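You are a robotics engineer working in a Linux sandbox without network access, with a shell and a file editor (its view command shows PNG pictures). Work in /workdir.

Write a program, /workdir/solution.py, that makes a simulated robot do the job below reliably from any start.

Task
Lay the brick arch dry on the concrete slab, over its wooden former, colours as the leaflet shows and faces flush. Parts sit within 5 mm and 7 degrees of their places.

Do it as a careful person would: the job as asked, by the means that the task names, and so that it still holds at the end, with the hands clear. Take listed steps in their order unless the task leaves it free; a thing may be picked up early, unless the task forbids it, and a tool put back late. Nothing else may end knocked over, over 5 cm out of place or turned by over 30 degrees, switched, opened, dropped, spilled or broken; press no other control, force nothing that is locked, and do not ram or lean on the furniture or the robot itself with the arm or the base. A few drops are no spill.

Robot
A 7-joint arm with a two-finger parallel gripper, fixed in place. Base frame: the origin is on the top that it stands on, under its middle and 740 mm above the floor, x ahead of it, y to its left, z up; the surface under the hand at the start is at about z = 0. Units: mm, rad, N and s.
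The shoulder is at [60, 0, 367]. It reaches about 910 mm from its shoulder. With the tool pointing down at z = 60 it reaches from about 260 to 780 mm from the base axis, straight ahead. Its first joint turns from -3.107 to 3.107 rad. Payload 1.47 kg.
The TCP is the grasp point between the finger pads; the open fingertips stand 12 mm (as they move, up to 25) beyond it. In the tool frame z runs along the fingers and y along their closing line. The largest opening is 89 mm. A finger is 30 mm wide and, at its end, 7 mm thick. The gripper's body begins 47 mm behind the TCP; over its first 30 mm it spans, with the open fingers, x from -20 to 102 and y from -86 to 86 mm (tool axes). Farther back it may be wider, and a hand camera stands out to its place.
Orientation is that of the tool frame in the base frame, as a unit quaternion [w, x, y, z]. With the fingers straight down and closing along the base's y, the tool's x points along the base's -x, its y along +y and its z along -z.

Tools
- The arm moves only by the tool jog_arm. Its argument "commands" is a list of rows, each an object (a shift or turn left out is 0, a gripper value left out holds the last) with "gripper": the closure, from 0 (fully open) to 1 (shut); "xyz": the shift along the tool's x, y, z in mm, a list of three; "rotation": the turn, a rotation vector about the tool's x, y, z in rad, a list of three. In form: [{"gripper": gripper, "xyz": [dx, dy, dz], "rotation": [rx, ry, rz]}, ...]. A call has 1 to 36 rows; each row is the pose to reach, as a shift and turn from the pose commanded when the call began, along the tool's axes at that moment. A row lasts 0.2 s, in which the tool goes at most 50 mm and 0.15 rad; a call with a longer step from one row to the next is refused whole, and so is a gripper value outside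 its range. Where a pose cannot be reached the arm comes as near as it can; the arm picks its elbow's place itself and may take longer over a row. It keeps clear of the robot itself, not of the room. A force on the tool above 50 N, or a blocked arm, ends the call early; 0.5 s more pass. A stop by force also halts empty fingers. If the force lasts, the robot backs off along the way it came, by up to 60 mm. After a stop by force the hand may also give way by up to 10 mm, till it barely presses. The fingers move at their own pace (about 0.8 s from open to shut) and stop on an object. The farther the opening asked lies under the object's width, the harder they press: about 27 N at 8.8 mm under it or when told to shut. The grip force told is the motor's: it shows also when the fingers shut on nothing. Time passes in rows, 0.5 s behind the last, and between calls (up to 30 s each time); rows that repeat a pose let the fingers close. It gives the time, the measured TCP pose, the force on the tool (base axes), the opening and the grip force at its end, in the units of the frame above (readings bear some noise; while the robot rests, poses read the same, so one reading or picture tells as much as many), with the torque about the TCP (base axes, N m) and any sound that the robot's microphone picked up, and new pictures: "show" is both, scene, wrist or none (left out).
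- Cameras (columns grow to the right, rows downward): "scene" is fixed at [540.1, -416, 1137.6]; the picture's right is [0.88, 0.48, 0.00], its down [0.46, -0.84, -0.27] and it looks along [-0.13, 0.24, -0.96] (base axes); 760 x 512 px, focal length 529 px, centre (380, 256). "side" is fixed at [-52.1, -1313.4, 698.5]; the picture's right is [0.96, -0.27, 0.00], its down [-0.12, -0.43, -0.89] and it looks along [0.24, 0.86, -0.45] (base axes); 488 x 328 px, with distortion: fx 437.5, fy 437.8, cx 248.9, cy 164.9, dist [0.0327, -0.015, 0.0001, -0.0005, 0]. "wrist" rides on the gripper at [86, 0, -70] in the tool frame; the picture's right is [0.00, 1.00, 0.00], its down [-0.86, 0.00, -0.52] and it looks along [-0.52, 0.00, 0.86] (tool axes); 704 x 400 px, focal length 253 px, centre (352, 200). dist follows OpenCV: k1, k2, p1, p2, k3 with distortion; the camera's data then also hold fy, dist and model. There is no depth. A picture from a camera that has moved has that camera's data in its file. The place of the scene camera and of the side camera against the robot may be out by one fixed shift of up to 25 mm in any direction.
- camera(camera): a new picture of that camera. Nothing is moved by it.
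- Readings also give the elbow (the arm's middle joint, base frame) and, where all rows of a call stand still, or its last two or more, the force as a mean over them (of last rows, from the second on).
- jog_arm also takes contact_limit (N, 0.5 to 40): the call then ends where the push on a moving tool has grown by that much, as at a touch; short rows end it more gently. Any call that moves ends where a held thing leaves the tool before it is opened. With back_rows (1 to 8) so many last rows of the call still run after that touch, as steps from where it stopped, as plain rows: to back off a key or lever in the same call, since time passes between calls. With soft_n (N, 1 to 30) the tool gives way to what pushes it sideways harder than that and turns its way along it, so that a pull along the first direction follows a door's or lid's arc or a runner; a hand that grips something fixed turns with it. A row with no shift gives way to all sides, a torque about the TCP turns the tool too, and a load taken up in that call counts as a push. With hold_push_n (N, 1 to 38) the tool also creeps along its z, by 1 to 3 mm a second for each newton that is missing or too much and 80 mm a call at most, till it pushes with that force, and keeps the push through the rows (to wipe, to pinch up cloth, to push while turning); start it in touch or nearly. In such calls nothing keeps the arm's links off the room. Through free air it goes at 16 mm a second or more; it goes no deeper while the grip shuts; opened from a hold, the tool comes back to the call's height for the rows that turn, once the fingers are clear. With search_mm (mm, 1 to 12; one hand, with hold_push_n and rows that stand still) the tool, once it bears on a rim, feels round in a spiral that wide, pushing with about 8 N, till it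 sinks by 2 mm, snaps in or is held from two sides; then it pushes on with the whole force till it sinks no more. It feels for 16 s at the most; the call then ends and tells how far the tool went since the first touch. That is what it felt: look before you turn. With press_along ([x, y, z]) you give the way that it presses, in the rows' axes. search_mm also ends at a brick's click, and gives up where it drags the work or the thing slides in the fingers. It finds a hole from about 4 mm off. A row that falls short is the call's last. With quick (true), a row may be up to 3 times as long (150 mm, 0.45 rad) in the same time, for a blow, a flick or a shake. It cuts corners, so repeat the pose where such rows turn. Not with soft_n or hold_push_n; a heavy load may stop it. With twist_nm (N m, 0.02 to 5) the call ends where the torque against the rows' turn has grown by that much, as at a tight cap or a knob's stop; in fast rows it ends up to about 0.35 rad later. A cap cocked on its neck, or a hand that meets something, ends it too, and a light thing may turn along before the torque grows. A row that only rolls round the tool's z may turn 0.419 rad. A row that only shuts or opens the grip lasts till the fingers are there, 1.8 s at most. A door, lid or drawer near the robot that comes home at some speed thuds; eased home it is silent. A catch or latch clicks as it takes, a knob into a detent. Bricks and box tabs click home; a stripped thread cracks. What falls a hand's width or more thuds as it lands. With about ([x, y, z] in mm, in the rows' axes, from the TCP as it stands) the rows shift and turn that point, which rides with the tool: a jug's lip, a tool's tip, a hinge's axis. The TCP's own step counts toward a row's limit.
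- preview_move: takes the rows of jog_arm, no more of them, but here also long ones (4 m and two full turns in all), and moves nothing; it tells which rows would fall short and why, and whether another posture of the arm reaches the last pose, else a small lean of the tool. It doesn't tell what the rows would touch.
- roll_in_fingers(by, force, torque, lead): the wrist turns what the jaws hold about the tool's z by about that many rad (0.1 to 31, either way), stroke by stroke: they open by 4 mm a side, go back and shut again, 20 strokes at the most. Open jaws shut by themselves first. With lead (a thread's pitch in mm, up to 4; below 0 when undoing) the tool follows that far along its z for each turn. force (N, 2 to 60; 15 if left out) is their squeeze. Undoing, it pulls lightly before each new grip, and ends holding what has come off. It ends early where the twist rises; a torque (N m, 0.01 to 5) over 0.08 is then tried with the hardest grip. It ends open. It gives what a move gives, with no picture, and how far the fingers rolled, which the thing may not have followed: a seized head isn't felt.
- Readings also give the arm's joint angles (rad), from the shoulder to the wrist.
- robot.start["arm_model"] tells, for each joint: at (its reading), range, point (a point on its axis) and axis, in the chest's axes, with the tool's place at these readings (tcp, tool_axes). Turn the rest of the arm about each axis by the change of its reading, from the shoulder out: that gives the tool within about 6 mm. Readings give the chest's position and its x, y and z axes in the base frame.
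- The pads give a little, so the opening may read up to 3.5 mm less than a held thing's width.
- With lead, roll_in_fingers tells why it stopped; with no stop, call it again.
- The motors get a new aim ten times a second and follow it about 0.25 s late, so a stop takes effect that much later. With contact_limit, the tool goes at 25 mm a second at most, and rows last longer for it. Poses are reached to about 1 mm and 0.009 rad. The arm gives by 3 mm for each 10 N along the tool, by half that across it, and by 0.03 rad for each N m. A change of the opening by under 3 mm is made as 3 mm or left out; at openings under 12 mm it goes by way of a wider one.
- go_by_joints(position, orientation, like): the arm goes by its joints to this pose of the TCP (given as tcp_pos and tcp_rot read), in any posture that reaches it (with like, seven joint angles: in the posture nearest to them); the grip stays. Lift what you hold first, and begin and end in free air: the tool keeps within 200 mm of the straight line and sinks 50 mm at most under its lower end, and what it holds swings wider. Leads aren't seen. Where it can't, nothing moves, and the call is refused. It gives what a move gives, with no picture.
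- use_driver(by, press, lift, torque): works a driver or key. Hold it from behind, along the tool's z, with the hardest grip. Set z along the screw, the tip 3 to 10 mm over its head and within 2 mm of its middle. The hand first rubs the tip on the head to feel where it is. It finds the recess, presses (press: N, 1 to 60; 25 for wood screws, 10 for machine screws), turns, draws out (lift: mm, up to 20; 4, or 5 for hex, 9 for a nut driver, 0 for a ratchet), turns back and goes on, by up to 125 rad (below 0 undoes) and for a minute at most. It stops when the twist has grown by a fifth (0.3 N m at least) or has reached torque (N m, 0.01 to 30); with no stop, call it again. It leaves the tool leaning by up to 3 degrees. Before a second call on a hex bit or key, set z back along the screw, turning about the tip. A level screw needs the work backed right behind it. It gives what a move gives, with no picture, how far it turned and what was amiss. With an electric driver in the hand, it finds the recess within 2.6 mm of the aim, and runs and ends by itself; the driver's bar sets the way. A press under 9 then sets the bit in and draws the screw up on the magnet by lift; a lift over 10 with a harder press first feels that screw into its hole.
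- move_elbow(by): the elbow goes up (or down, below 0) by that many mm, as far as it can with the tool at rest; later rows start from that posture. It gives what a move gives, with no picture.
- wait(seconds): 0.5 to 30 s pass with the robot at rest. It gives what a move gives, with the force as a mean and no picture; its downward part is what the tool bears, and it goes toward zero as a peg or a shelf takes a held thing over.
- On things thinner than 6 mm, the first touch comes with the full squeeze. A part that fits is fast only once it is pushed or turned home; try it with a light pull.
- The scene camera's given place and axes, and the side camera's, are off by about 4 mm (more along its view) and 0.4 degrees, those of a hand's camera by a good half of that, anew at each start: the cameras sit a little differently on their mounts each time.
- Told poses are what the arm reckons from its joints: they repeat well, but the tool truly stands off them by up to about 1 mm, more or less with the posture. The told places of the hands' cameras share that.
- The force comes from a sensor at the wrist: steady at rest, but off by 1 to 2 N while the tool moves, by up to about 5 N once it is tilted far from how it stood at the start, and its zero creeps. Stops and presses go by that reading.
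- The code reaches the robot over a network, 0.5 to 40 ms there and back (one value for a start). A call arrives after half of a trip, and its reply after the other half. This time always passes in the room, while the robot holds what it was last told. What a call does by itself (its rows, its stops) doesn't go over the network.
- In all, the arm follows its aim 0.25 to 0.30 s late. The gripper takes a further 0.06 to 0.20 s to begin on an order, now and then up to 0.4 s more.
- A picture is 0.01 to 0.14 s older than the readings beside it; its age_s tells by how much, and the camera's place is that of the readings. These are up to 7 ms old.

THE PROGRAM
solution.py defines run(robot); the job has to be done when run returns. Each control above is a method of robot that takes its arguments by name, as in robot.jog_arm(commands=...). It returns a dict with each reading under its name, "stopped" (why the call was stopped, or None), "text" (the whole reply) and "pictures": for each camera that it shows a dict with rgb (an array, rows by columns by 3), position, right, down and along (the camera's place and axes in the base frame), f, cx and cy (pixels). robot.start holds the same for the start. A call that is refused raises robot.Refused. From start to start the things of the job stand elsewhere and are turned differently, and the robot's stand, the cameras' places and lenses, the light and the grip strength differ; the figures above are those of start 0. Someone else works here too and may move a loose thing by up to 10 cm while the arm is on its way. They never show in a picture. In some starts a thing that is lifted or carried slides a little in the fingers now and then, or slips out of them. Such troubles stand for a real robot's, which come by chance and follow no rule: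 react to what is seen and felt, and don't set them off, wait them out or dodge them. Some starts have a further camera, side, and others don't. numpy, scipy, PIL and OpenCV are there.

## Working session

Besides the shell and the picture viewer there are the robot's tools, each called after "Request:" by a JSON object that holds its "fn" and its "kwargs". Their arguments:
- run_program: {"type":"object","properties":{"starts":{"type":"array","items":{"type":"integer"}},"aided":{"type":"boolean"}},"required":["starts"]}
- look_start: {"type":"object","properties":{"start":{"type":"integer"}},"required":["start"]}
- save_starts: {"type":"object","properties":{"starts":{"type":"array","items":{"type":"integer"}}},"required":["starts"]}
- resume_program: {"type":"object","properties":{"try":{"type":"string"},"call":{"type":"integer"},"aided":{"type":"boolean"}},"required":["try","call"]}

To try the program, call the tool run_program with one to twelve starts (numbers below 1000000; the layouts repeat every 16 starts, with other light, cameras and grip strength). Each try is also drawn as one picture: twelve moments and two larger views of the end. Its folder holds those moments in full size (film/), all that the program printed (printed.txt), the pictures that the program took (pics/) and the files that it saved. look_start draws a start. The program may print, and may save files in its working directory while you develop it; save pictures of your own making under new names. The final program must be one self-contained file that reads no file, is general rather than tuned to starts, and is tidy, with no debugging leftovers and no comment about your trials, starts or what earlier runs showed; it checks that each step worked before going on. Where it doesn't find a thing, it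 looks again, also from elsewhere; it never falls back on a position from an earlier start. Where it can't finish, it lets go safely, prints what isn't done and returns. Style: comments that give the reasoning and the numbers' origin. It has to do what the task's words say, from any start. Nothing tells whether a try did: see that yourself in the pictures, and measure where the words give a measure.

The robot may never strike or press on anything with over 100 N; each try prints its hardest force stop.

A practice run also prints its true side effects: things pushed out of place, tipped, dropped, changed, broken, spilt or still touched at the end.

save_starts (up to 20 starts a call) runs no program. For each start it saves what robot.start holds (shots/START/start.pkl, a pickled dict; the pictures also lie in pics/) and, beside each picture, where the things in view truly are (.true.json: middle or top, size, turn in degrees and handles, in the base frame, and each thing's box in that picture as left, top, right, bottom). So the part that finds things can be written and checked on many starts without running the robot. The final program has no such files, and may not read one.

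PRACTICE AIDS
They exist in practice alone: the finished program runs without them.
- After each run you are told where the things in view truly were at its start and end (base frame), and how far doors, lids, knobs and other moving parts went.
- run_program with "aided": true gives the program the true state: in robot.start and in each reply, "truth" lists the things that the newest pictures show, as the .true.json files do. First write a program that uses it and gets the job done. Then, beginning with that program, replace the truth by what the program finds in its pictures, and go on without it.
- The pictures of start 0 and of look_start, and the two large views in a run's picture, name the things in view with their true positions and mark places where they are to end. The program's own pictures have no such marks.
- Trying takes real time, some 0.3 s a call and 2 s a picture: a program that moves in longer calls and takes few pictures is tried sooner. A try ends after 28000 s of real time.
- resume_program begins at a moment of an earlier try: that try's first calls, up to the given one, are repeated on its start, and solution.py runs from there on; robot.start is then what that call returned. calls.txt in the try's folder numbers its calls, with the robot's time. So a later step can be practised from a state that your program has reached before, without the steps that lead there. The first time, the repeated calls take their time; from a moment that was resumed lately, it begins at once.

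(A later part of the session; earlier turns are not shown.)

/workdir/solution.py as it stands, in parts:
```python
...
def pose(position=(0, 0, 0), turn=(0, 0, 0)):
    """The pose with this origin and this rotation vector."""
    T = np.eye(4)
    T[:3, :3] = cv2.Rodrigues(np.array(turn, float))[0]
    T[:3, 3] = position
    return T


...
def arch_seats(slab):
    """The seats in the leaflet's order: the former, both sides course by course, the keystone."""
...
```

Request:
{"fn": "run_program", "kwargs": {"starts": [1712,1696,1697,1699,1708,509,1510,1519,1611,1706]}}

```text
start 1712: the program ran to its end; ended at 990 s after 739 calls; force stops 0; side effects: none; picture: runs/044_start1712/film.png
truly, at the start (base frame, mm): wooden former middle [22.0, -223.0, 87.0], turned 28.0 degrees; red straight brick middle [421.0, -181.0, 15.0], turned 173.0 degrees; red straight brick middle [549.0, -134.0, 15.0], turned -86.0 degrees; beige straight brick middle [252.0, -405.0, 15.0], turned -64.0 degrees; beige straight brick middle [625.0, -41.0, 15.0], turned 117.0 degrees; red straight brick middle [145.0, -539.0, 15.0], turned 143.0 degrees; red straight brick middle [689.0, 100.0, 15.0], turned 25.0 degrees; beige wedge brick middle [286.0, -284.0, 20.0], turned 14.0 degrees; beige wedge brick middle [585.0, 115.0, 20.0], turned 42.0 degrees; red wedge brick middle [171.0, -319.0, 20.0], turned 50.0 degrees; red wedge brick middle [644.0, 210.0, 20.0], turned 34.0 degrees; beige wedge brick middle [-45.0, -370.0, 33.0], turned -78.0 degrees; beige wedge brick middle [586.0, 306.0, 33.0], turned 108.0 degrees; red wedge brick middle [339.0, 93.0, 33.0], turned 160.0 degrees; red wedge brick middle [408.0, 173.0, 33.0], turned -48.0 degrees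; grey keystone middle [512.0, 153.0, 42.0], turned 148.0 degrees
truly, at the end (base frame, mm): wooden former middle [363.0, -67.0, 109.0], turned -135.0 degrees; red straight brick middle [279.0, -154.0, 37.0], turned 45.0 degrees; red straight brick middle [450.0, 19.0, 37.0], turned 45.0 degrees; beige straight brick middle [278.0, -154.0, 67.0], turned 45.0 degrees; beige straight brick middle [450.0, 19.0, 67.0], turned -135.0 degrees; red straight brick middle [279.0, -154.0, 97.0], turned 45.0 degrees; red straight brick middle [451.0, 19.0, 97.0], turned 45.0 degrees; beige wedge brick middle [283.0, -151.0, 132.0], turned 45.0 degrees; beige wedge brick middle [446.0, 15.0, 132.0], turned 45.0 degrees; red wedge brick middle [291.0, -140.0, 171.0], turned 45.0 degrees; red wedge brick middle [437.0, 6.0, 171.0], turned 45.0 degrees; beige wedge brick middle [311.0, -122.0, 202.0], turned -135.0 degrees; beige wedge brick middle [418.0, -14.0, 202.0], turned -135.0 degrees; red wedge brick middle [393.0, -39.0, 222.0], turned -135.0 degrees; red wedge brick middle [335.0, -97.0, 223.0], turned -135.0 degrees; grey keystone middle [365.0, -67.0, 239.0], turned 45.0 degrees
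The beige straight brick has slipped out of the fingers.
INJECT 4 [0. 9. 0.] 0
The red straight brick is no longer where it was on the slab.
The red straight brick is taken off the slab.
The beige straight brick is taken off the slab.
The arch is laid.

start 1696: the program ran to its end; ended at 945 s after 714 calls; force stops 0; side effects: none; picture: runs/044_start1696/film.png
truly, at the start (base frame, mm): wooden former middle [22.0, -223.0, 87.0], turned 28.0 degrees; red straight brick middle [421.0, -181.0, 15.0], turned 173.0 degrees; red straight brick middle [549.0, -134.0, 15.0], turned -86.0 degrees; beige straight brick middle [252.0, -405.0, 15.0], turned -64.0 degrees; beige straight brick middle [625.0, -41.0, 15.0], turned 117.0 degrees; red straight brick middle [145.0, -539.0, 15.0], turned 143.0 degrees; red straight brick middle [689.0, 100.0, 15.0], turned 25.0 degrees; beige wedge brick middle [286.0, -284.0, 20.0], turned 14.0 degrees; beige wedge brick middle [585.0, 115.0, 20.0], turned 42.0 degrees; red wedge brick middle [171.0, -319.0, 20.0], turned 50.0 degrees; red wedge brick middle [644.0, 210.0, 20.0], turned 34.0 degrees; beige wedge brick middle [-45.0, -370.0, 33.0], turned -78.0 degrees; beige wedge brick middle [586.0, 306.0, 33.0], turned 108.0 degrees; red wedge brick middle [339.0, 93.0, 33.0], turned 160.0 degrees; red wedge brick middle [408.0, 173.0, 33.0], turned -48.0 degrees; grey keystone middle [512.0, 153.0, 42.0], turned 148.0 degrees
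truly, at the end (base frame, mm): wooden former middle [364.0, -67.0, 109.0], turned -135.0 degrees; red straight brick middle [279.0, -153.0, 37.0], turned 45.0 degrees; red straight brick middle [451.0, 19.0, 37.0], turned 45.0 degrees; beige straight brick middle [279.0, -152.0, 67.0], turned -135.0 degrees; beige straight brick middle [451.0, 18.0, 67.0], turned -135.0 degrees; red straight brick middle [279.0, -153.0, 97.0], turned 46.0 degrees; red straight brick middle [450.0, 20.0, 97.0], turned 45.0 degrees; beige wedge brick middle [282.0, -150.0, 132.0], turned 45.0 degrees; beige wedge brick middle [447.0, 16.0, 132.0], turned 45.0 degrees; red wedge brick middle [293.0, -140.0, 171.0], turned 45.0 degrees; red wedge brick middle [437.0, 5.0, 170.0], turned 45.0 degrees; beige wedge brick middle [311.0, -121.0, 202.0], turned -135.0 degrees; beige wedge brick middle [419.0, -13.0, 202.0], turned 45.0 degrees; red wedge brick middle [394.0, -38.0, 222.0], turned 45.0 degrees; red wedge brick middle [336.0, -96.0, 223.0], turned -135.0 degrees; grey keystone middle [365.0, -68.0, 239.0], turned 45.0 degrees
A grasp has come to nothing.
The beige straight brick is no longer where it was on the table.
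INJECT 11 [ 0. -9.  0.] 0
The red wedge brick is taken off the slab.
The beige wedge brick is taken off the slab.
The arch is laid.

start 1697: the program ran to its end; ended at 1338 s after 1054 calls; force stops 0; side effects: none; picture: runs/044_start1697/film.png
truly, at the start (base frame, mm): wooden former middle [197.0, -271.0, 87.0], turned 84.0 degrees; red straight brick middle [510.0, 138.0, 15.0], turned -74.0 degrees; red straight brick middle [419.0, 160.0, 15.0], turned -62.0 degrees; beige straight brick middle [458.0, 23.0, 15.0], turned 64.0 degrees; beige straight brick middle [477.0, 393.0, 15.0], turned -82.0 degrees; red straight brick middle [462.0, -167.0, 15.0], turned -68.0 degrees; red straight brick middle [438.0, 256.0, 15.0], turned -33.0 degrees; beige wedge brick middle [315.0, -133.0, 20.0], turned 85.0 degrees; beige wedge brick middle [299.0, 403.0, 20.0], turned 73.0 degrees; red wedge brick middle [302.0, -262.0, 20.0], turned 106.0 degrees; red wedge brick middle [297.0, 510.0, 20.0], turned 57.0 degrees; beige wedge brick middle [476.0, -291.0, 33.0], turned -60.0 degrees; beige wedge brick middle [393.0, 477.0, 33.0], turned 148.0 degrees; red wedge brick middle [197.0, 511.0, 33.0], turned 25.0 degrees; red wedge brick middle [177.0, 424.0, 33.0], turned 84.0 degrees; grey keystone middle [170.0, 337.0, 42.0], turned 73.0 degrees
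truly, at the end (base frame, mm): wooden former middle [306.0, 111.0, 109.0], turned -90.0 degrees; red straight brick middle [306.0, -12.0, 97.0], turned -90.0 degrees; red straight brick middle [306.0, 231.0, 37.0], turned -90.0 degrees; beige straight brick middle [306.0, -11.0, 67.0], turned -90.0 degrees; beige straight brick middle [306.0, 231.0, 67.0], turned -90.0 degrees; red straight brick middle [305.0, -11.0, 37.0], turned 90.0 degrees; red straight brick middle [306.0, 232.0, 97.0], turned -90.0 degrees; beige wedge brick middle [306.0, -9.0, 132.0], turned 90.0 degrees; beige wedge brick middle [305.0, 227.0, 132.0], turned 90.0 degrees; red wedge brick middle [307.0, 7.0, 170.0], turned 90.0 degrees; red wedge brick middle [306.0, 151.0, 223.0], turned 90.0 degrees; beige wedge brick middle [306.0, 33.0, 201.0], turned 90.0 degrees; beige wedge brick middle [305.0, 187.0, 202.0], turned -90.0 degrees; red wedge brick middle [306.0, 213.0, 171.0], turned 90.0 degrees; red wedge brick middle [306.0, 68.0, 222.0], turned 90.0 degrees; grey keystone middle [306.0, 109.0, 239.0], turned 90.0 degrees
INJECT 2 [9.2 0.  0. ] 0
The grey keystone is taken off the slab.
The red wedge brick is taken off the slab.
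The beige wedge brick is taken off the slab.
The red wedge brick is taken off the slab.
The beige wedge brick is taken off the slab.
The red straight brick is taken off the slab.
The beige straight brick is taken off the slab.
The red straight brick is taken off the slab.
The arch is laid.

start 1699: the program ran to its end; ended at 1425 s after 1061 calls; force stops 0; side effects: none; picture: runs/044_start1699/film.png
truly, at the start (base frame, mm): wooden former middle [163.0, -195.0, 87.0], turned 40.0 degrees; red straight brick middle [445.0, -152.0, 15.0], turned -48.0 degrees; red straight brick middle [509.0, -49.0, 15.0], turned -141.0 degrees; beige straight brick middle [433.0, -270.0, 15.0], turned 156.0 degrees; beige straight brick middle [650.0, 54.0, 15.0], turned 151.0 degrees; red straight brick middle [298.0, -279.0, 15.0], turned -135.0 degrees; red straight brick middle [615.0, -103.0, 15.0], turned 47.0 degrees; beige wedge brick middle [258.0, -204.0, 20.0], turned 43.0 degrees; beige wedge brick middle [564.0, 215.0, 20.0], turned 78.0 degrees; red wedge brick middle [201.0, -329.0, 20.0], turned 30.0 degrees; red wedge brick middle [674.0, 260.0, 20.0], turned 37.0 degrees; beige wedge brick middle [280.0, -409.0, 33.0], turned -19.0 degrees; beige wedge brick middle [797.0, 203.0, 33.0], turned 48.0 degrees; red wedge brick middle [330.0, 119.0, 33.0], turned -55.0 degrees; red wedge brick middle [384.0, 195.0, 33.0], turned 142.0 degrees; grey keystone middle [793.0, 87.0, 42.0], turned -114.0 degrees
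truly, at the end (base frame, mm): wooden former middle [435.0, 3.0, 109.0], turned 45.0 degrees; red straight brick middle [521.0, 91.0, 97.0], turned 45.0 degrees; red straight brick middle [349.0, -82.0, 97.0], turned -135.0 degrees; beige straight brick middle [350.0, -82.0, 67.0], turned -135.0 degrees; beige straight brick middle [520.0, 90.0, 67.0], turned 45.0 degrees; red straight brick middle [350.0, -81.0, 37.0], turned -135.0 degrees; red straight brick middle [521.0, 91.0, 37.0], turned -135.0 degrees; beige wedge brick middle [352.0, -79.0, 132.0], turned 45.0 degrees; beige wedge brick middle [518.0, 88.0, 132.0], turned 45.0 degrees; red wedge brick middle [362.0, -69.0, 171.0], turned 45.0 degrees; red wedge brick middle [508.0, 77.0, 171.0], turned 45.0 degrees; beige wedge brick middle [381.0, -51.0, 202.0], turned -135.0 degrees; beige wedge brick middle [489.0, 58.0, 201.0], turned 45.0 degrees; red wedge brick middle [465.0, 33.0, 222.0], turned 45.0 degrees; red wedge brick middle [407.0, -25.0, 223.0], turned 45.0 degrees; grey keystone middle [436.0, 4.0, 239.0], turned -135.0 degrees
The red straight brick has touched something short of its seat.
INJECT 6 [8.1 0.  0. ] 0
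The grey keystone is taken off the slab.
The red wedge brick is taken off the slab.
The beige wedge brick is taken off the slab.
The red wedge brick is taken off the slab.
The beige wedge brick is taken off the slab.
The red straight brick is taken off the slab.
The arch is laid.

start 1708: the program ran to its end; ended at 1003 s after 755 calls; force stops 0; side effects: none; picture: runs/044_start1708/film.png
truly, at the start (base frame, mm): wooden former middle [163.0, -233.0, 87.0], turned -75.0 degrees; red straight brick middle [485.0, 44.0, 15.0], turned 78.0 degrees; red straight brick middle [469.0, 186.0, 15.0], turned -139.0 degrees; beige straight brick middle [487.0, -88.0, 15.0], turned -95.0 degrees; beige straight brick middle [439.0, 391.0, 15.0], turned 115.0 degrees; red straight brick middle [432.0, -337.0, 15.0], turned -98.0 degrees; red straight brick middle [491.0, 572.0, 15.0], turned -82.0 degrees; beige wedge brick middle [361.0, -177.0, 20.0], turned 101.0 degrees; beige wedge brick middle [268.0, 338.0, 20.0], turned 87.0 degrees; red wedge brick middle [282.0, -288.0, 20.0], turned 63.0 degrees; red wedge brick middle [354.0, 496.0, 20.0], turned 91.0 degrees; beige wedge brick middle [486.0, -195.0, 33.0], turned 40.0 degrees; beige wedge brick middle [331.0, 650.0, 33.0], turned 30.0 degrees; red wedge brick middle [172.0, 512.0, 33.0], turned -166.0 degrees; red wedge brick middle [202.0, 651.0, 33.0], turned -123.0 degrees; grey keystone middle [186.0, 379.0, 42.0], turned -27.0 degrees
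truly, at the end (base frame, mm): wooden former middle [306.0, 111.0, 109.0], turned -90.0 degrees; red straight brick middle [305.0, -11.0, 37.0], turned 90.0 degrees; red straight brick middle [306.0, 230.0, 37.0], turned -90.0 degrees; beige straight brick middle [305.0, -12.0, 67.0], turned 90.0 degrees; beige straight brick middle [306.0, 231.0, 67.0], turned -90.0 degrees; red straight brick middle [306.0, -12.0, 97.0], turned 90.0 degrees; red straight brick middle [305.0, 231.0, 97.0], turned 90.0 degrees; beige wedge brick middle [305.0, 227.0, 132.0], turned -90.0 degrees; beige wedge brick middle [306.0, 34.0, 201.0], turned -90.0 degrees; red wedge brick middle [306.0, 8.0, 170.0], turned 90.0 degrees; red wedge brick middle [305.0, 213.0, 171.0], turned 90.0 degrees; beige wedge brick middle [304.0, -8.0, 132.0], turned -90.0 degrees; beige wedge brick middle [305.0, 187.0, 202.0], turned -90.0 degrees; red wedge brick middle [306.0, 150.0, 223.0], turned 90.0 degrees; red wedge brick middle [306.0, 69.0, 222.0], turned 90.0 degrees; grey keystone middle [306.0, 108.0, 239.0], turned -90.0 degrees
INJECT 11 [0.  6.3 0. ] 0
The grey keystone is taken off the slab.
The red wedge brick is taken off the slab.
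The beige wedge brick is taken off the slab.
The arch is laid.

start 509: the program ran to its end; ended at 1317 s after 997 calls; force stops 0; side effects: none; picture: runs/044_start509/film.png
truly, at the start (base frame, mm): wooden former middle [390.0, -156.0, 87.0], turned -139.0 degrees; red straight brick middle [514.0, -156.0, 15.0], turned 127.0 degrees; red straight brick middle [412.0, 162.0, 15.0], turned 94.0 degrees; beige straight brick middle [448.0, -244.0, 15.0], turned 176.0 degrees; beige straight brick middle [613.0, -31.0, 15.0], turned 88.0 degrees; red straight brick middle [101.0, -417.0, 15.0], turned 127.0 degrees; red straight brick middle [762.0, 407.0, 15.0], turned -73.0 degrees; beige wedge brick middle [210.0, -113.0, 20.0], turned 69.0 degrees; beige wedge brick middle [641.0, 95.0, 20.0], turned 66.0 degrees; red wedge brick middle [146.0, -263.0, 20.0], turned 61.0 degrees; red wedge brick middle [705.0, 331.0, 20.0], turned 43.0 degrees; beige wedge brick middle [307.0, -340.0, 33.0], turned 79.0 degrees; beige wedge brick middle [503.0, 210.0, 33.0], turned 89.0 degrees; red wedge brick middle [533.0, 310.0, 33.0], turned 118.0 degrees; red wedge brick middle [670.0, 212.0, 33.0], turned -80.0 degrees; grey keystone middle [775.0, 199.0, 42.0], turned -136.0 degrees
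truly, at the end (base frame, mm): wooden former middle [435.0, 4.0, 109.0], turned -135.0 degrees; red straight brick middle [350.0, -82.0, 37.0], turned 45.0 degrees; red straight brick middle [349.0, -83.0, 97.0], turned -135.0 degrees; beige straight brick middle [349.0, -83.0, 67.0], turned 45.0 degrees; beige straight brick middle [521.0, 90.0, 67.0], turned 45.0 degrees; red straight brick middle [521.0, 89.0, 37.0], turned -135.0 degrees; red straight brick middle [521.0, 90.0, 97.0], turned 45.0 degrees; beige wedge brick middle [381.0, -51.0, 201.0], turned 45.0 degrees; beige wedge brick middle [351.0, -80.0, 132.0], turned -135.0 degrees; red wedge brick middle [362.0, -69.0, 170.0], turned 45.0 degrees; red wedge brick middle [464.0, 33.0, 222.0], turned 45.0 degrees; beige wedge brick middle [518.0, 86.0, 132.0], turned 45.0 degrees; beige wedge brick middle [489.0, 58.0, 202.0], turned 45.0 degrees; red wedge brick middle [406.0, -26.0, 222.0], turned 45.0 degrees; red wedge brick middle [508.0, 76.0, 170.0], turned 45.0 degrees; grey keystone middle [435.0, 3.0, 239.0], turned 45.0 degrees
INJECT 13 [ 0.  -8.6  0. ] 0
The grey keystone is taken off the slab.
The red wedge brick is taken off the slab.
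The red wedge brick is taken off the slab.
The beige wedge brick is taken off the slab.
The red wedge brick is taken off the slab.
The arch is laid.

start 1510: the program ran to its end; ended at 1029 s after 777 calls; force stops 0; side effects: none; picture: runs/044_start1510/film.png
truly, at the start (base frame, mm): wooden former middle [151.0, -215.0, 87.0], turned 73.0 degrees; red straight brick middle [450.0, 85.0, 15.0], turned -147.0 degrees; red straight brick middle [416.0, 173.0, 15.0], turned -12.0 degrees; beige straight brick middle [421.0, -10.0, 15.0], turned -169.0 degrees; beige straight brick middle [487.0, 276.0, 15.0], turned 98.0 degrees; red straight brick middle [424.0, -169.0, 15.0], turned 104.0 degrees; red straight brick middle [327.0, 589.0, 15.0], turned -74.0 degrees; beige wedge brick middle [285.0, -134.0, 20.0], turned 84.0 degrees; beige wedge brick middle [300.0, 378.0, 20.0], turned 53.0 degrees; red wedge brick middle [316.0, -242.0, 20.0], turned 71.0 degrees; red wedge brick middle [299.0, 487.0, 20.0], turned 97.0 degrees; beige wedge brick middle [463.0, -291.0, 33.0], turned 132.0 degrees; beige wedge brick middle [449.0, 382.0, 33.0], turned -76.0 degrees; red wedge brick middle [458.0, 523.0, 33.0], turned 5.0 degrees; red wedge brick middle [211.0, 484.0, 33.0], turned -69.0 degrees; grey keystone middle [172.0, 632.0, 42.0], turned -32.0 degrees
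truly, at the end (base frame, mm): wooden former middle [305.0, 109.0, 109.0], turned 90.0 degrees; red straight brick middle [305.0, -12.0, 37.0], turned 90.0 degrees; red straight brick middle [306.0, 231.0, 37.0], turned 90.0 degrees; beige straight brick middle [305.0, -11.0, 67.0], turned -90.0 degrees; beige straight brick middle [305.0, 231.0, 67.0], turned -90.0 degrees; red straight brick middle [306.0, -11.0, 97.0], turned 90.0 degrees; red straight brick middle [305.0, 232.0, 97.0], turned 90.0 degrees; beige wedge brick middle [306.0, -7.0, 132.0], turned 90.0 degrees; beige wedge brick middle [306.0, 227.0, 132.0], turned 91.0 degrees; red wedge brick middle [306.0, 68.0, 223.0], turned 90.0 degrees; red wedge brick middle [306.0, 7.0, 171.0], turned -90.0 degrees; beige wedge brick middle [306.0, 33.0, 202.0], turned 90.0 degrees; beige wedge brick middle [306.0, 186.0, 202.0], turned 90.0 degrees; red wedge brick middle [306.0, 151.0, 222.0], turned -90.0 degrees; red wedge brick middle [306.0, 212.0, 170.0], turned 91.0 degrees; grey keystone middle [306.0, 111.0, 239.0], turned -90.0 degrees
INJECT 8 [0.  0.  8.2] 0
The beige wedge brick is taken off the slab.
The red wedge brick is taken off the slab.
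The beige wedge brick is taken off the slab.
The red wedge brick has slipped out of the fingers.
The arch is laid.

start 1519: the program ran to its end; ended at 911 s after 680 calls; force stops 0; side effects: none; picture: runs/044_start1519/film.png
truly, at the start (base frame, mm): wooden former middle [150.0, -479.0, 87.0], turned 26.0 degrees; red straight brick middle [405.0, -174.0, 15.0], turned -78.0 degrees; red straight brick middle [528.0, -161.0, 15.0], turned -82.0 degrees; beige straight brick middle [310.0, -303.0, 15.0], turned -56.0 degrees; beige straight brick middle [611.0, -32.0, 15.0], turned -2.0 degrees; red straight brick middle [273.0, -391.0, 15.0], turned 28.0 degrees; red straight brick middle [664.0, 58.0, 15.0], turned -47.0 degrees; beige wedge brick middle [136.0, -236.0, 20.0], turned 74.0 degrees; beige wedge brick middle [571.0, 128.0, 20.0], turned 27.0 degrees; red wedge brick middle [118.0, -369.0, 20.0], turned 45.0 degrees; red wedge brick middle [714.0, 170.0, 20.0], turned 73.0 degrees; beige wedge brick middle [-57.0, -287.0, 33.0], turned -75.0 degrees; beige wedge brick middle [716.0, -14.0, 33.0], turned -41.0 degrees; red wedge brick middle [474.0, 233.0, 33.0], turned -98.0 degrees; red wedge brick middle [804.0, 145.0, 33.0], turned 47.0 degrees; grey keystone middle [616.0, 270.0, 42.0], turned 10.0 degrees
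truly, at the end (base frame, mm): wooden former middle [364.0, -67.0, 109.0], turned -135.0 degrees; red straight brick middle [279.0, -153.0, 37.0], turned -135.0 degrees; red straight brick middle [449.0, 18.0, 37.0], turned 45.0 degrees; beige straight brick middle [278.0, -153.0, 67.0], turned 45.0 degrees; beige straight brick middle [450.0, 19.0, 67.0], turned 45.0 degrees; red straight brick middle [278.0, -153.0, 97.0], turned 45.0 degrees; red straight brick middle [450.0, 20.0, 97.0], turned 45.0 degrees; beige wedge brick middle [281.0, -150.0, 132.0], turned 45.0 degrees; beige wedge brick middle [447.0, 16.0, 132.0], turned 44.0 degrees; red wedge brick middle [292.0, -140.0, 170.0], turned 45.0 degrees; red wedge brick middle [335.0, -96.0, 223.0], turned -134.0 degrees; beige wedge brick middle [310.0, -122.0, 202.0], turned -135.0 degrees; beige wedge brick middle [418.0, -13.0, 202.0], turned 45.0 degrees; red wedge brick middle [436.0, 6.0, 170.0], turned 45.0 degrees; red wedge brick middle [393.0, -38.0, 222.0], turned 45.0 degrees; grey keystone middle [364.0, -67.0, 239.0], turned 45.0 degrees
INJECT 4 [8.5 0.  0. ] 0
The red straight brick is taken off the slab.
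The beige straight brick is taken off the slab.
The arch is laid.

start 1611: the program ran to its end; ended at 878 s after 668 calls; force stops 0; side effects: none; picture: runs/044_start1611/film.png
truly, at the start (base frame, mm): wooden former middle [222.0, -183.0, 87.0], turned -81.0 degrees; red straight brick middle [513.0, 408.0, 15.0], turned 77.0 degrees; red straight brick middle [443.0, 237.0, 15.0], turned 169.0 degrees; beige straight brick middle [494.0, -197.0, 15.0], turned -64.0 degrees; beige straight brick middle [401.0, 366.0, 15.0], turned 179.0 degrees; red straight brick middle [399.0, -67.0, 15.0], turned 15.0 degrees; red straight brick middle [486.0, 535.0, 15.0], turned -135.0 degrees; beige wedge brick middle [308.0, -66.0, 20.0], turned 82.0 degrees; beige wedge brick middle [380.0, 494.0, 20.0], turned 75.0 degrees; red wedge brick middle [351.0, -167.0, 20.0], turned 68.0 degrees; red wedge brick middle [323.0, 630.0, 20.0], turned 56.0 degrees; beige wedge brick middle [518.0, -32.0, 33.0], turned 13.0 degrees; beige wedge brick middle [249.0, 464.0, 33.0], turned 70.0 degrees; red wedge brick middle [150.0, 485.0, 33.0], turned 57.0 degrees; red wedge brick middle [205.0, 687.0, 33.0], turned -68.0 degrees; grey keystone middle [153.0, 269.0, 42.0], turned 128.0 degrees
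truly, at the end (base frame, mm): wooden former middle [305.0, 211.0, 109.0], turned 90.0 degrees; red straight brick middle [306.0, 333.0, 97.0], turned -90.0 degrees; red straight brick middle [306.0, 331.0, 37.0], turned -90.0 degrees; beige straight brick middle [306.0, 88.0, 67.0], turned -90.0 degrees; beige straight brick middle [305.0, 332.0, 67.0], turned -90.0 degrees; red straight brick middle [305.0, 88.0, 37.0], turned 90.0 degrees; red straight brick middle [306.0, 88.0, 97.0], turned -90.0 degrees; beige wedge brick middle [306.0, 92.0, 132.0], turned 90.0 degrees; beige wedge brick middle [306.0, 327.0, 132.0], turned 91.0 degrees; red wedge brick middle [307.0, 108.0, 170.0], turned 90.0 degrees; red wedge brick middle [305.0, 313.0, 171.0], turned 90.0 degrees; beige wedge brick middle [307.0, 134.0, 201.0], turned 90.0 degrees; beige wedge brick middle [306.0, 287.0, 202.0], turned -90.0 degrees; red wedge brick middle [306.0, 251.0, 223.0], turned -90.0 degrees; red wedge brick middle [306.0, 169.0, 222.0], turned 90.0 degrees; grey keystone middle [306.0, 210.0, 239.0], turned -90.0 degrees
A grasp has come to nothing.
The beige straight brick is no longer where it was on the table.
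INJECT 4 [-6.7  0.   0. ] 0
The red straight brick is taken off the slab.
The beige straight brick is taken off the slab.
The arch is laid.

start 1706: the program ran to its end; ended at 1274 s after 964 calls; force stops 0; side effects: none; picture: runs/044_start1706/film.png
truly, at the start (base frame, mm): wooden former middle [84.0, -223.0, 87.0], turned 38.0 degrees; red straight brick middle [395.0, -181.0, 15.0], turned 108.0 degrees; red straight brick middle [357.0, 86.0, 15.0], turned 131.0 degrees; beige straight brick middle [541.0, -123.0, 15.0], turned 127.0 degrees; beige straight brick middle [350.0, -328.0, 15.0], turned 174.0 degrees; red straight brick middle [199.0, -397.0, 15.0], turned 168.0 degrees; red straight brick middle [668.0, -35.0, 15.0], turned -16.0 degrees; beige wedge brick middle [219.0, -279.0, 20.0], turned 32.0 degrees; beige wedge brick middle [489.0, 197.0, 20.0], turned 61.0 degrees; red wedge brick middle [113.0, -351.0, 20.0], turned 65.0 degrees; red wedge brick middle [722.0, 147.0, 20.0], turned 30.0 degrees; beige wedge brick middle [156.0, -505.0, 33.0], turned 162.0 degrees; beige wedge brick middle [794.0, 96.0, 33.0], turned -171.0 degrees; red wedge brick middle [554.0, 99.0, 33.0], turned -158.0 degrees; red wedge brick middle [567.0, 288.0, 33.0], turned 68.0 degrees; grey keystone middle [710.0, 257.0, 42.0], turned -53.0 degrees
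truly, at the end (base frame, mm): wooden former middle [364.0, -67.0, 109.0], turned -135.0 degrees; red straight brick middle [279.0, -153.0, 37.0], turned 45.0 degrees; red straight brick middle [450.0, 19.0, 37.0], turned 45.0 degrees; beige straight brick middle [450.0, 19.0, 67.0], turned -135.0 degrees; beige straight brick middle [278.0, -154.0, 67.0], turned 45.0 degrees; red straight brick middle [279.0, -154.0, 97.0], turned -135.0 degrees; red straight brick middle [450.0, 19.0, 97.0], turned -135.0 degrees; beige wedge brick middle [281.0, -151.0, 132.0], turned 45.0 degrees; beige wedge brick middle [448.0, 16.0, 132.0], turned 45.0 degrees; red wedge brick middle [291.0, -140.0, 170.0], turned 45.0 degrees; red wedge brick middle [335.0, -97.0, 222.0], turned -135.0 degrees; beige wedge brick middle [310.0, -122.0, 202.0], turned -135.0 degrees; beige wedge brick middle [418.0, -13.0, 202.0], turned -135.0 degrees; red wedge brick middle [437.0, 6.0, 170.0], turned 45.0 degrees; red wedge brick middle [394.0, -38.0, 222.0], turned -135.0 degrees; grey keystone middle [366.0, -67.0, 239.0], turned 45.0 degrees
The red straight brick has slipped out of the fingers.
INJECT 10 [0.  7.1 0. ] 0
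A grasp has come to nothing.
The beige wedge brick is no longer where it was on the table.
The red wedge brick has slipped out of the fingers.
The grey keystone is taken off the slab.
The red wedge brick is taken off the slab.
The beige wedge brick is taken off the slab.
The red wedge brick is taken off the slab.
The red wedge brick has slipped out of the fingers.
The arch is laid.
```

```bash
cd /workdir && cp v/final_042.py solution.py && cat > dev/t68.py <<'EOF'
# errors of pasted true end positions: each line "start yaw: x y z; x y z; ..." with the former first
import sys,numpy as np
sys.path.insert(0,'/workdir/dev'); import solnew as S
for line in sys.stdin:
    if not line.strip(): continue
    head,rest=line.split(':'); start,yaw,cx,cy=head.split(); P=np.array([[float(v) for v in p.split()] for p in rest.split(';')])
    seats=S.arch_seats(S.pose([float(cx),float(cy),22],S.Z*float(yaw)*S.DEG)); G=np.array([s.T[:3,3] for s in seats]); G[0,2]=109
    D=np.linalg.norm(P[:,None]-G,axis=2); k=D.argmin(1)
    print(start,'all seats filled' if len(set(k))==16 else 'MISSING','worst',D.min(1).max().round(1),'seat',k[D.min(1).argmax()])
EOF
python3 dev/t68.py <<'EOF'
1712 45 364.5 -67: 363 -67 109;279 -154 37;450 19 37;278 -154 67;450 19 67;279 -154 97;451 19 97;283 -151 132;446 15 132;291 -140 171;437 6 171;311 -122 202;418 -14 202;393 -39 222;335 -97 223;365 -67 239
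1696 45 364.5 -67: 364 -67 109;279 -153 37;451 19 37;279 -152 67;451 18 67;279 -153 97;450 20 97;282 -150 132;447 16 132;293 -140 171;437 5 170;311 -121 202;419 -13 202;394 -38 222;336 -96 223;365 -68 239
1697 90 305.7 110: 306 111 109;306 -12 97;306 231 37;306 -11 67;306 231 67;305 -11 37;306 232 97;306 -9 132;305 227 132;307 7 170;306 151 223;306 33 201;305 187 202;306 213 171;306 68 222;306 109 239
1699 45 435.3 3.7: 435 3 109;521 91 97;349 -82 97;350 -82 67;520 90 67;350 -81 37;521 91 37;352 -79 132;518 88 132;362 -69 171;508 77 171;381 -51 202;489 58 201;465 33 222;407 -25 223;436 4 239
1708 90 305.7 110: 306 111 109;305 -11 37;306 230 37;305 -12 67;306 231 67;306 -12 97;305 231 97;305 227 132;306 34 201;306 8 170;305 213 171;304 -8 132;305 187 202;306 150 223;306 69 222;306 108 239
509 45 435.3 3.7: 435 4 109;350 -82 37;349 -83 97;349 -83 67;521 90 67;521 89 37;521 90 97;381 -51 201;351 -80 132;362 -69 170;464 33 222;518 86 132;489 58 202;406 -26 222;508 76 170;435 3 239
1510 90 305.7 110: 305 109 109;305 -12 37;306 231 37;305 -11 67;305 231 67;306 -11 97;305 232 97;306 -7 132;306 227 132;306 68 223;306 7 171;306 33 202;306 186 202;306 151 222;306 212 170;306 111 239
1519 45 364.5 -67: 364 -67 109;279 -153 37;449 18 37;278 -153 67;450 19 67;278 -153 97;450 20 97;281 -150 132;447 16 132;292 -140 170;335 -96 223;310 -122 202;418 -13 202;436 6 170;393 -38 222;364 -67 239
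1611 90 305.7 210: 305 211 109;306 333 97;306 331 37;306 88 67;305 332 67;305 88 37;306 88 97;306 92 132;306 327 132;307 108 170;305 313 171;307 134 201;306 287 202;306 251 223;306 169 222;306 210 239
1706 45 364.5 -67: 364 -67 109;279 -153 37;450 19 37;450 19 67;278 -154 67;279 -154 97;450 19 97;281 -151 132;448 16 132;291 -140 170;335 -97 222;310 -122 202;418 -13 202;437 6 170;394 -38 222;366 -67 239
EOF
for r in 509 1699 1712; do echo == $r; grep -v -E "jog|guess|drift|refit|held|slid\?" runs/044_start$r/log.txt | grep -n -E "INJECT|ARCH|doubt|MOVE|blocked|MISHAP|DROPPED" | cut -c1-260 | awk -v r=$r '{print}' | tail -n 24 | head -n 24; done 2>&1 | sed 's/np.float64//g' | cut -c1-230 | head -80
```

```text
1712 all seats filled worst 2.4 seat 4
1696 all seats filled worst 2.0 seat 5
1697 all seats filled worst 2.9 seat 8
1699 all seats filled worst 2.3 seat 5
1708 all seats filled worst 2.5 seat 8
509 all seats filled worst 2.7 seat 8
1510 all seats filled worst 1.8 seat 2
1519 all seats filled worst 2.0 seat 5
1611 all seats filled worst 2.7 seat 5
1706 all seats filled worst 2.4 seat 4
== 509
66:MOVE 11 beige wedge brick [ 311.69 -276.99   20.76] -> [379.9  -52.25 204.18] cost 0.62 w 50.0 lean 10 30 real 4089.14
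70:MOVE 12 beige wedge brick [ 112.03 -427.32   35.99] -> [490.18  57.63 204.28] cost 0.69 w 50.0 lean 20 20 real 4122.08
74:MOVE 13 red wedge brick [671.38 211.35  35.92] -> [405.69 -26.55 225.23] cost 0.33 w 50.0 lean 10 10 real 4162.38
77:  INJECT 13 [ 0.   -8.64  0.  ] 0.0
78:MOVE 14 red wedge brick [534.56 309.83  35.87] -> [464.37  31.91 225.28] cost 0.31 w 50.0 lean 10 10 real 4196.85
82:MOVE 15 grey keystone [776.37 197.59  46.31] -> [435.02   2.67 243.01] cost 0.36 w 50.0 lean 10 10 real 4231.87
86:  ARCH [[0.6, 0.3], [1.9, 0.6], [0.7, 1.1], [0.9, 1.4], [0.7, 1.2], [1.6, 0.5], [0.4, 1.2], [1.7, 0.8], [2.0, 5.7], [0.8, 0.5], [2.0, 0.4], [1.1, 0.8], [1.5, 2.2], [8.0, 0.3], [1.4, 0.4], [0.7, 0.7]]
87:MOVE 10 grey keystone [435.26   2.65 242.36] -> [ 237.   -351.     46.54] cost 0.3 w 50.0 lean 1 0 real 4300.93
91:  ARCH [[0.6, 0.3], [1.9, 0.6], [0.7, 1.1], [0.9, 1.4], [0.7, 1.2], [1.6, 0.5], [0.4, 1.2], [1.7, 0.8], [2.0, 5.7], [0.8, 0.5], [2.0, 0.4], [1.1, 0.8], [1.5, 2.2], [8.0, 0.3], [1.4, 0.4], [450.8, 62.9]]
92:MOVE 10 red wedge brick [400.02 -20.98 225.66] -> [662.   274.    36.09] cost 0.41 w 50.0 lean 10 10 real 4366.92
96:  ARCH [[0.6, 0.3], [1.9, 0.6], [0.7, 1.1], [0.9, 1.4], [0.7, 1.2], [1.6, 0.5], [0.4, 1.2], [1.7, 0.8], [2.0, 5.7], [0.8, 0.5], [2.0, 0.4], [1.1, 0.8], [1.5, 2.2], [83.5, 39.7], [1.4, 0.4], [450.8, 62.9]]
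97:MOVE 10 red wedge brick [465.51  31.87 224.51] -> [ 112.   -276.     36.09] cost 0.45 w 50.0 lean 10 10 real 4432.88
101:  ARCH [[0.6, 0.3], [1.9, 0.6], [0.7, 1.1], [0.9, 1.4], [0.7, 1.2], [1.6, 0.5], [0.4, 1.2], [1.7, 0.8], [2.0, 5.7], [0.8, 0.5], [2.0, 0.4], [1.1, 0.8], [1.5, 2.2], [83.5, 39.7], [84.4, 40.4], [450.8, 62.9]]
102:MOVE 10 beige wedge brick [491.13  58.   203.16] -> [612.   -51.    36.09] cost 0.45 w 50.0 lean 18 20 real 4492.61
106:  ARCH [[0.6, 0.3], [1.9, 0.6], [0.7, 1.1], [0.9, 1.4], [0.7, 1.2], [1.6, 0.5], [0.4, 1.2], [1.7, 0.8], [2.0, 5.7], [0.8, 0.5], [2.0, 0.4], [1.1, 0.8], [81.1, 45.1], [83.5, 39.7], [84.4, 40.4], [450.8, 62.9]]
107:MOVE 10 red wedge brick [510.64  76.56 170.54] -> [ 537.   -126.     20.93] cost 0.45 w 50.0 lean 10 10 real 4545.62
111:  ARCH [[0.6, 0.3], [1.9, 0.6], [0.7, 1.1], [0.9, 1.4], [0.7, 1.2], [1.6, 0.5], [0.4, 1.2], [1.7, 0.8], [2.0, 5.7], [0.8, 0.5], [254.8, 36.2], [1.1, 0.8], [81.1, 45.1], [83.5, 39.7], [156.2, 79.7], [450.8, 62.9]]
112:MOVE 10 beige wedge brick [519.71  85.55 134.06] -> [562.   274.    20.93] cost 0.27 w 50.0 lean 5 0 real 4594.25
113:MOVE 11 red wedge brick [662.2  275.41  36.  ] -> [509.34  76.72 172.08] cost 0.92 w 50.0 lean 20 40 real 4600.61
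117:MOVE 12 beige wedge brick [612.31 -51.29  36.  ] -> [490.18  57.63 204.28] cost 0.45 w 50.0 lean 20 20 real 4627.75
121:MOVE 13 red wedge brick [ 111.4  -275.69   35.93] -> [405.69 -26.55 225.23] cost 0.4 w 50.0 lean 10 10 real 4654.82
125:MOVE 14 red wedge brick [ 537.31 -126.57   21.07] -> [464.37  31.91 225.28] cost 0.98 w 50.0 lean 20 40 real 4683.59
129:MOVE 15 grey keystone [ 235.64 -350.53   46.19] -> [435.02   2.67 243.01] cost 0.3 w 50.0 lean 0 0 real 4712.82
133:  ARCH [[0.6, 0.3], [1.9, 0.6], [0.7, 1.1], [0.9, 1.4], [0.7, 1.2], [1.6, 0.5], [0.4, 1.2], [1.7, 0.8], [0.5, 0.7], [0.8, 0.5], [1.5, 2.2], [1.1, 0.8], [1.4, 1.2], [0.9, 0.5], [2.1, 0.4], [1.3, 0.3]]
== 1699
69:MOVE 12 beige wedge brick [ 280.13 -410.33   36.11] -> [380.39 -50.71 204.36] cost 0.59 w 50.0 lean 20 20 real 4113.75
73:MOVE 13 red wedge brick [330.39 120.24  36.01] -> [464.65  33.69 225.36] cost 0.29 w 50.0 lean 10 10 real 4156.87
77:MOVE 14 red wedge brick [384.25 196.5   36.02] -> [406.12 -24.92 225.38] cost 0.26 w 50.0 lean 10 10 real 4190.98
81:MOVE 15 grey keystone [794.7   87.66  46.63] -> [435.37   4.4  243.13] cost 1.33 w 50.0 lean 20 20 real 4233.94
85:  ARCH [[0.7, 0.0], [1.3, 0.6], [1.0, 0.4], [0.6, 0.5], [0.7, 0.9], [1.6, 0.3], [8.3, 0.3], [0.6, 0.6], [1.9, 0.5], [0.9, 0.4], [0.4, 0.5], [1.0, 0.3], [2.5, 1.3], [1.9, 0.4], [2.0, 1.6], [0.5, 0.2]]
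86:MOVE 10 grey keystone [435.6    4.83 243.18] -> [ 237.   -351.     46.54] cost 0.3 w 50.0 lean 0 0 real 4305.15
90:  ARCH [[0.7, 0.0], [1.3, 0.6], [1.0, 0.4], [0.6, 0.5], [0.7, 0.9], [1.6, 0.3], [8.3, 0.3], [0.6, 0.6], [1.9, 0.5], [0.9, 0.4], [0.4, 0.5], [1.0, 0.3], [2.5, 1.3], [1.9, 0.4], [2.0, 1.6], [452.3, 71.7]]
91:MOVE 10 red wedge brick [405.65 -26.84 225.83] -> [287.   174.    36.09] cost 0.3 w 50.0 lean 8 10 real 4374.73
95:  ARCH [[0.7, 0.0], [1.3, 0.6], [1.0, 0.4], [0.6, 0.5], [0.7, 0.9], [1.6, 0.3], [8.3, 0.3], [0.6, 0.6], [1.9, 0.5], [0.9, 0.4], [0.4, 0.5], [1.0, 0.3], [2.5, 1.3], [1.9, 0.4], [82.8, 40.2], [452.3, 71.7]]
96:MOVE 10 beige wedge brick [379.51 -52.9  203.6 ] -> [687.   249.    36.09] cost 0.67 w 50.0 lean 29 10 real 4435.24
100:  ARCH [[0.7, 0.0], [1.3, 0.6], [1.0, 0.4], [0.6, 0.5], [0.7, 0.9], [1.6, 0.3], [8.3, 0.3], [0.6, 0.6], [1.9, 0.5], [0.9, 0.4], [0.4, 0.5], [1.0, 0.3], [84.1, 40.1], [1.9, 0.4], [82.8, 40.2], [452.3, 71.7]]
101:MOVE 10 red wedge brick [361.71 -70.05 172.09] -> [ 312.   -301.     20.93] cost 0.37 w 50.0 lean 10 10 real 4497.3
105:  ARCH [[0.7, 0.0], [1.3, 0.6], [1.0, 0.4], [0.6, 0.5], [0.7, 0.9], [1.6, 0.3], [8.3, 0.3], [0.6, 0.6], [1.9, 0.5], [0.9, 0.4], [157.4, 80.3], [1.0, 0.3], [84.1, 40.1], [1.9, 0.4], [84.7, 40.3], [452.3, 71.7]]
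106:MOVE 10 beige wedge brick [350.18 -81.63 132.22] -> [ 137.   -276.     20.93] cost 0.37 w 50.0 lean 0 0 real 4550.41
110:  ARCH [[0.7, 0.0], [1.3, 0.6], [1.0, 0.4], [0.6, 0.5], [0.7, 0.9], [1.6, 0.3], [8.3, 0.3], [0.6, 0.6], [209.1, 120.3], [0.9, 0.4], [157.4, 80.3], [1.0, 0.3], [155.3, 80.3], [1.9, 0.4], [84.7, 40.3], [452.3, 71.7]]
111:MOVE 10 red straight brick [344.4  -86.57  96.76] -> [ 462. -201.   15.] cost 0.75 w 50.0 lean 0 0 real 4600.39
115:  ARCH [[0.7, 0.0], [1.3, 0.6], [1.0, 0.4], [0.6, 0.5], [0.7, 0.9], [1.6, 0.3], [59.9, 0.4], [0.6, 0.6], [209.1, 120.3], [0.9, 0.4], [157.4, 80.3], [1.0, 0.3], [155.3, 80.3], [1.9, 0.4], [84.7, 40.3], [452.3, 71.7]]
116:MOVE 10 red straight brick [ 462.25 -199.68   15.07] -> [350.45 -80.84  96.6 ] cost 0.76 w 50.0 lean 0 0 real 4652.35
120:MOVE 11 beige wedge brick [ 136.78 -276.37   20.92] -> [351.17 -80.07 132.63] cost 0.33 w 50.0 lean 0 0 real 4682.68
124:MOVE 12 red wedge brick [ 312.16 -301.22   21.14] -> [361.31 -69.86 172.14] cost 0.37 w 50.0 lean 10 10 real 4709.32
128:MOVE 13 beige wedge brick [687.7  249.73  36.14] -> [380.39 -50.71 204.36] cost 0.65 w 50.0 lean 20 20 real 4738.25
132:MOVE 14 red wedge brick [287.43 174.04  36.06] -> [406.12 -24.92 225.38] cost 0.26 w 50.0 lean 10 10 real 4770.48
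136:MOVE 15 grey keystone [ 237.78 -351.82   46.48] -> [435.37   4.4  243.13] cost 0.3 w 50.0 lean 0 0 real 4802.86
140:  ARCH [[0.7, 0.0], [1.3, 0.6], [1.0, 0.4], [0.6, 0.5], [0.7, 0.9], [1.6, 0.3], [0.7, 0.3], [0.6, 0.6], [1.7, 0.6], [0.9, 0.4], [0.6, 0.4], [1.0, 0.3], [2.5, 1.6], [1.9, 0.4], [1.3, 0.3], [2.0, 0.2]]
== 1712
23:  DROPPED [ 253.01 -405.21   64.94]
25:MOVE 4 beige straight brick [ 254.36 -402.54   15.05] -> [ 280.17 -152.64   66.52] cost 0.85 w 50.0 lean 10 10 real 3714.8
28:  INJECT 4 [0. 9. 0.] 0.0
29:MOVE 5 red straight brick [690.64 100.46  14.99] -> [450.06  17.71  96.62] cost 0.82 w 50.0 lean 0 0 real 3751.14
33:MOVE 6 red straight brick [ 146.16 -539.71   15.09] -> [ 280.19 -152.67   96.52] cost 0.92 w 50.0 lean 0 0 real 3785.79
37:MOVE 7 beige wedge brick [587.95 116.86  20.91] -> [449.35  16.92 132.64] cost 1.01 w 50.0 lean 30 30 real 3822.29
41:MOVE 8 beige wedge brick [ 284.34 -285.65   21.06] -> [ 280.95 -151.97  132.55] cost 0.55 w 50.0 lean 0 0 real 3860.88
42:  doubt red straight brick [ 281.01 -153.37   36.12] [0.   0.08 0.75 0.  ]
47:  ARCH [[0.7, 0.3], [0.8, 0.8], [1.0, 2.1], [0.6, 0.5], [9.3, 0.4], [1.1, 1.0], [1.1, 0.6], [1.3, 0.5], [237.5, 159.5], [189.2, 86.3], [264.6, 20.5], [83.0, 39.5], [209.0, 119.5], [236.6, 67.9], [268.0, 67.9], [331.0, 76.5]]
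48:MOVE 6 red straight brick [ 280.76 -153.56   96.51] -> [ 240. -420.   15.] cost 0.83 w 50.0 lean 1 0 real 3934.54
52:  ARCH [[0.7, 0.3], [0.8, 0.8], [1.0, 2.1], [0.6, 0.5], [9.3, 0.4], [1.1, 1.0], [60.3, 2.1], [1.3, 0.5], [237.5, 159.5], [189.2, 86.3], [264.6, 20.5], [83.0, 39.5], [209.0, 119.5], [236.6, 67.9], [268.0, 67.9], [331.0, 76.5]]
53:MOVE 6 beige straight brick [ 286.39 -159.48   66.98] -> [  65. -270.   15.] cost 0.85 w 50.0 lean 10 10 real 3997.46
57:  ARCH [[0.7, 0.3], [0.8, 0.8], [1.0, 2.1], [0.6, 0.5], [240.9, 0.5], [1.1, 1.0], [60.3, 2.1], [1.3, 0.5], [237.5, 159.5], [189.2, 86.3], [264.6, 20.5], [83.0, 39.5], [209.0, 119.5], [236.6, 67.9], [268.0, 67.9], [331.0, 76.5]]
58:MOVE 6 beige straight brick [  64.7  -270.89   15.03] -> [ 280.17 -152.64   66.52] cost 0.92 w 50.0 lean 10 10 real 4050.59
62:MOVE 7 red straight brick [ 241.35 -419.5    14.9 ] -> [ 280.19 -152.67   96.52] cost 0.83 w 50.0 lean 0 0 real 4083.95
66:MOVE 8 beige wedge brick [  89.56 -495.17   20.87] -> [ 280.95 -151.97  132.55] cost 0.38 w 50.0 lean 0 0 real 4112.9
70:MOVE 9 red wedge brick [647.09 211.88  20.78] -> [439.22   6.69 172.16] cost 0.49 w 50.0 lean 0 20 real 4145.76
74:MOVE 10 red wedge brick [ 170.35 -322.3    20.86] -> [ 291.13 -141.83  172.07] cost 0.36 w 50.0 lean 10 10 real 4179.81
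79:MOVE 11 beige wedge brick [586.55 306.13  35.83] -> [420.15 -12.49 204.36] cost 0.54 w 50.0 lean 20 20 real 4225.2
83:MOVE 12 beige wedge brick [ -44.07 -370.83   35.69] -> [ 310.24 -122.73  204.3 ] cost 0.6 w 50.0 lean 20 20 real 4266.57
87:MOVE 13 red wedge brick [339.69  92.8   36.18] -> [394.45 -38.31 225.37] cost 0.24 w 50.0 lean 10 10 real 4306.22
91:MOVE 14 red wedge brick [409.09 172.57  35.95] -> [335.96 -96.96 225.34] cost 0.3 w 50.0 lean 10 10 real 4338.19
95:MOVE 15 grey keystone [512.77 153.67  46.12] -> [365.22 -67.66 243.11] cost 0.22 w 50.0 lean 0 0 real 4375.25
99:  ARCH [[0.7, 0.3], [0.8, 0.8], [1.0, 2.1], [0.6, 0.5], [1.5, 0.5], [1.1, 1.0], [2.3, 0.9], [1.3, 0.5], [2.2, 0.2], [0.6, 0.6], [1.4, 0.6], [1.6, 2.6], [1.6, 1.8], [1.0, 1.5], [0.8, 0.6], [0.8, 0.4]]
```

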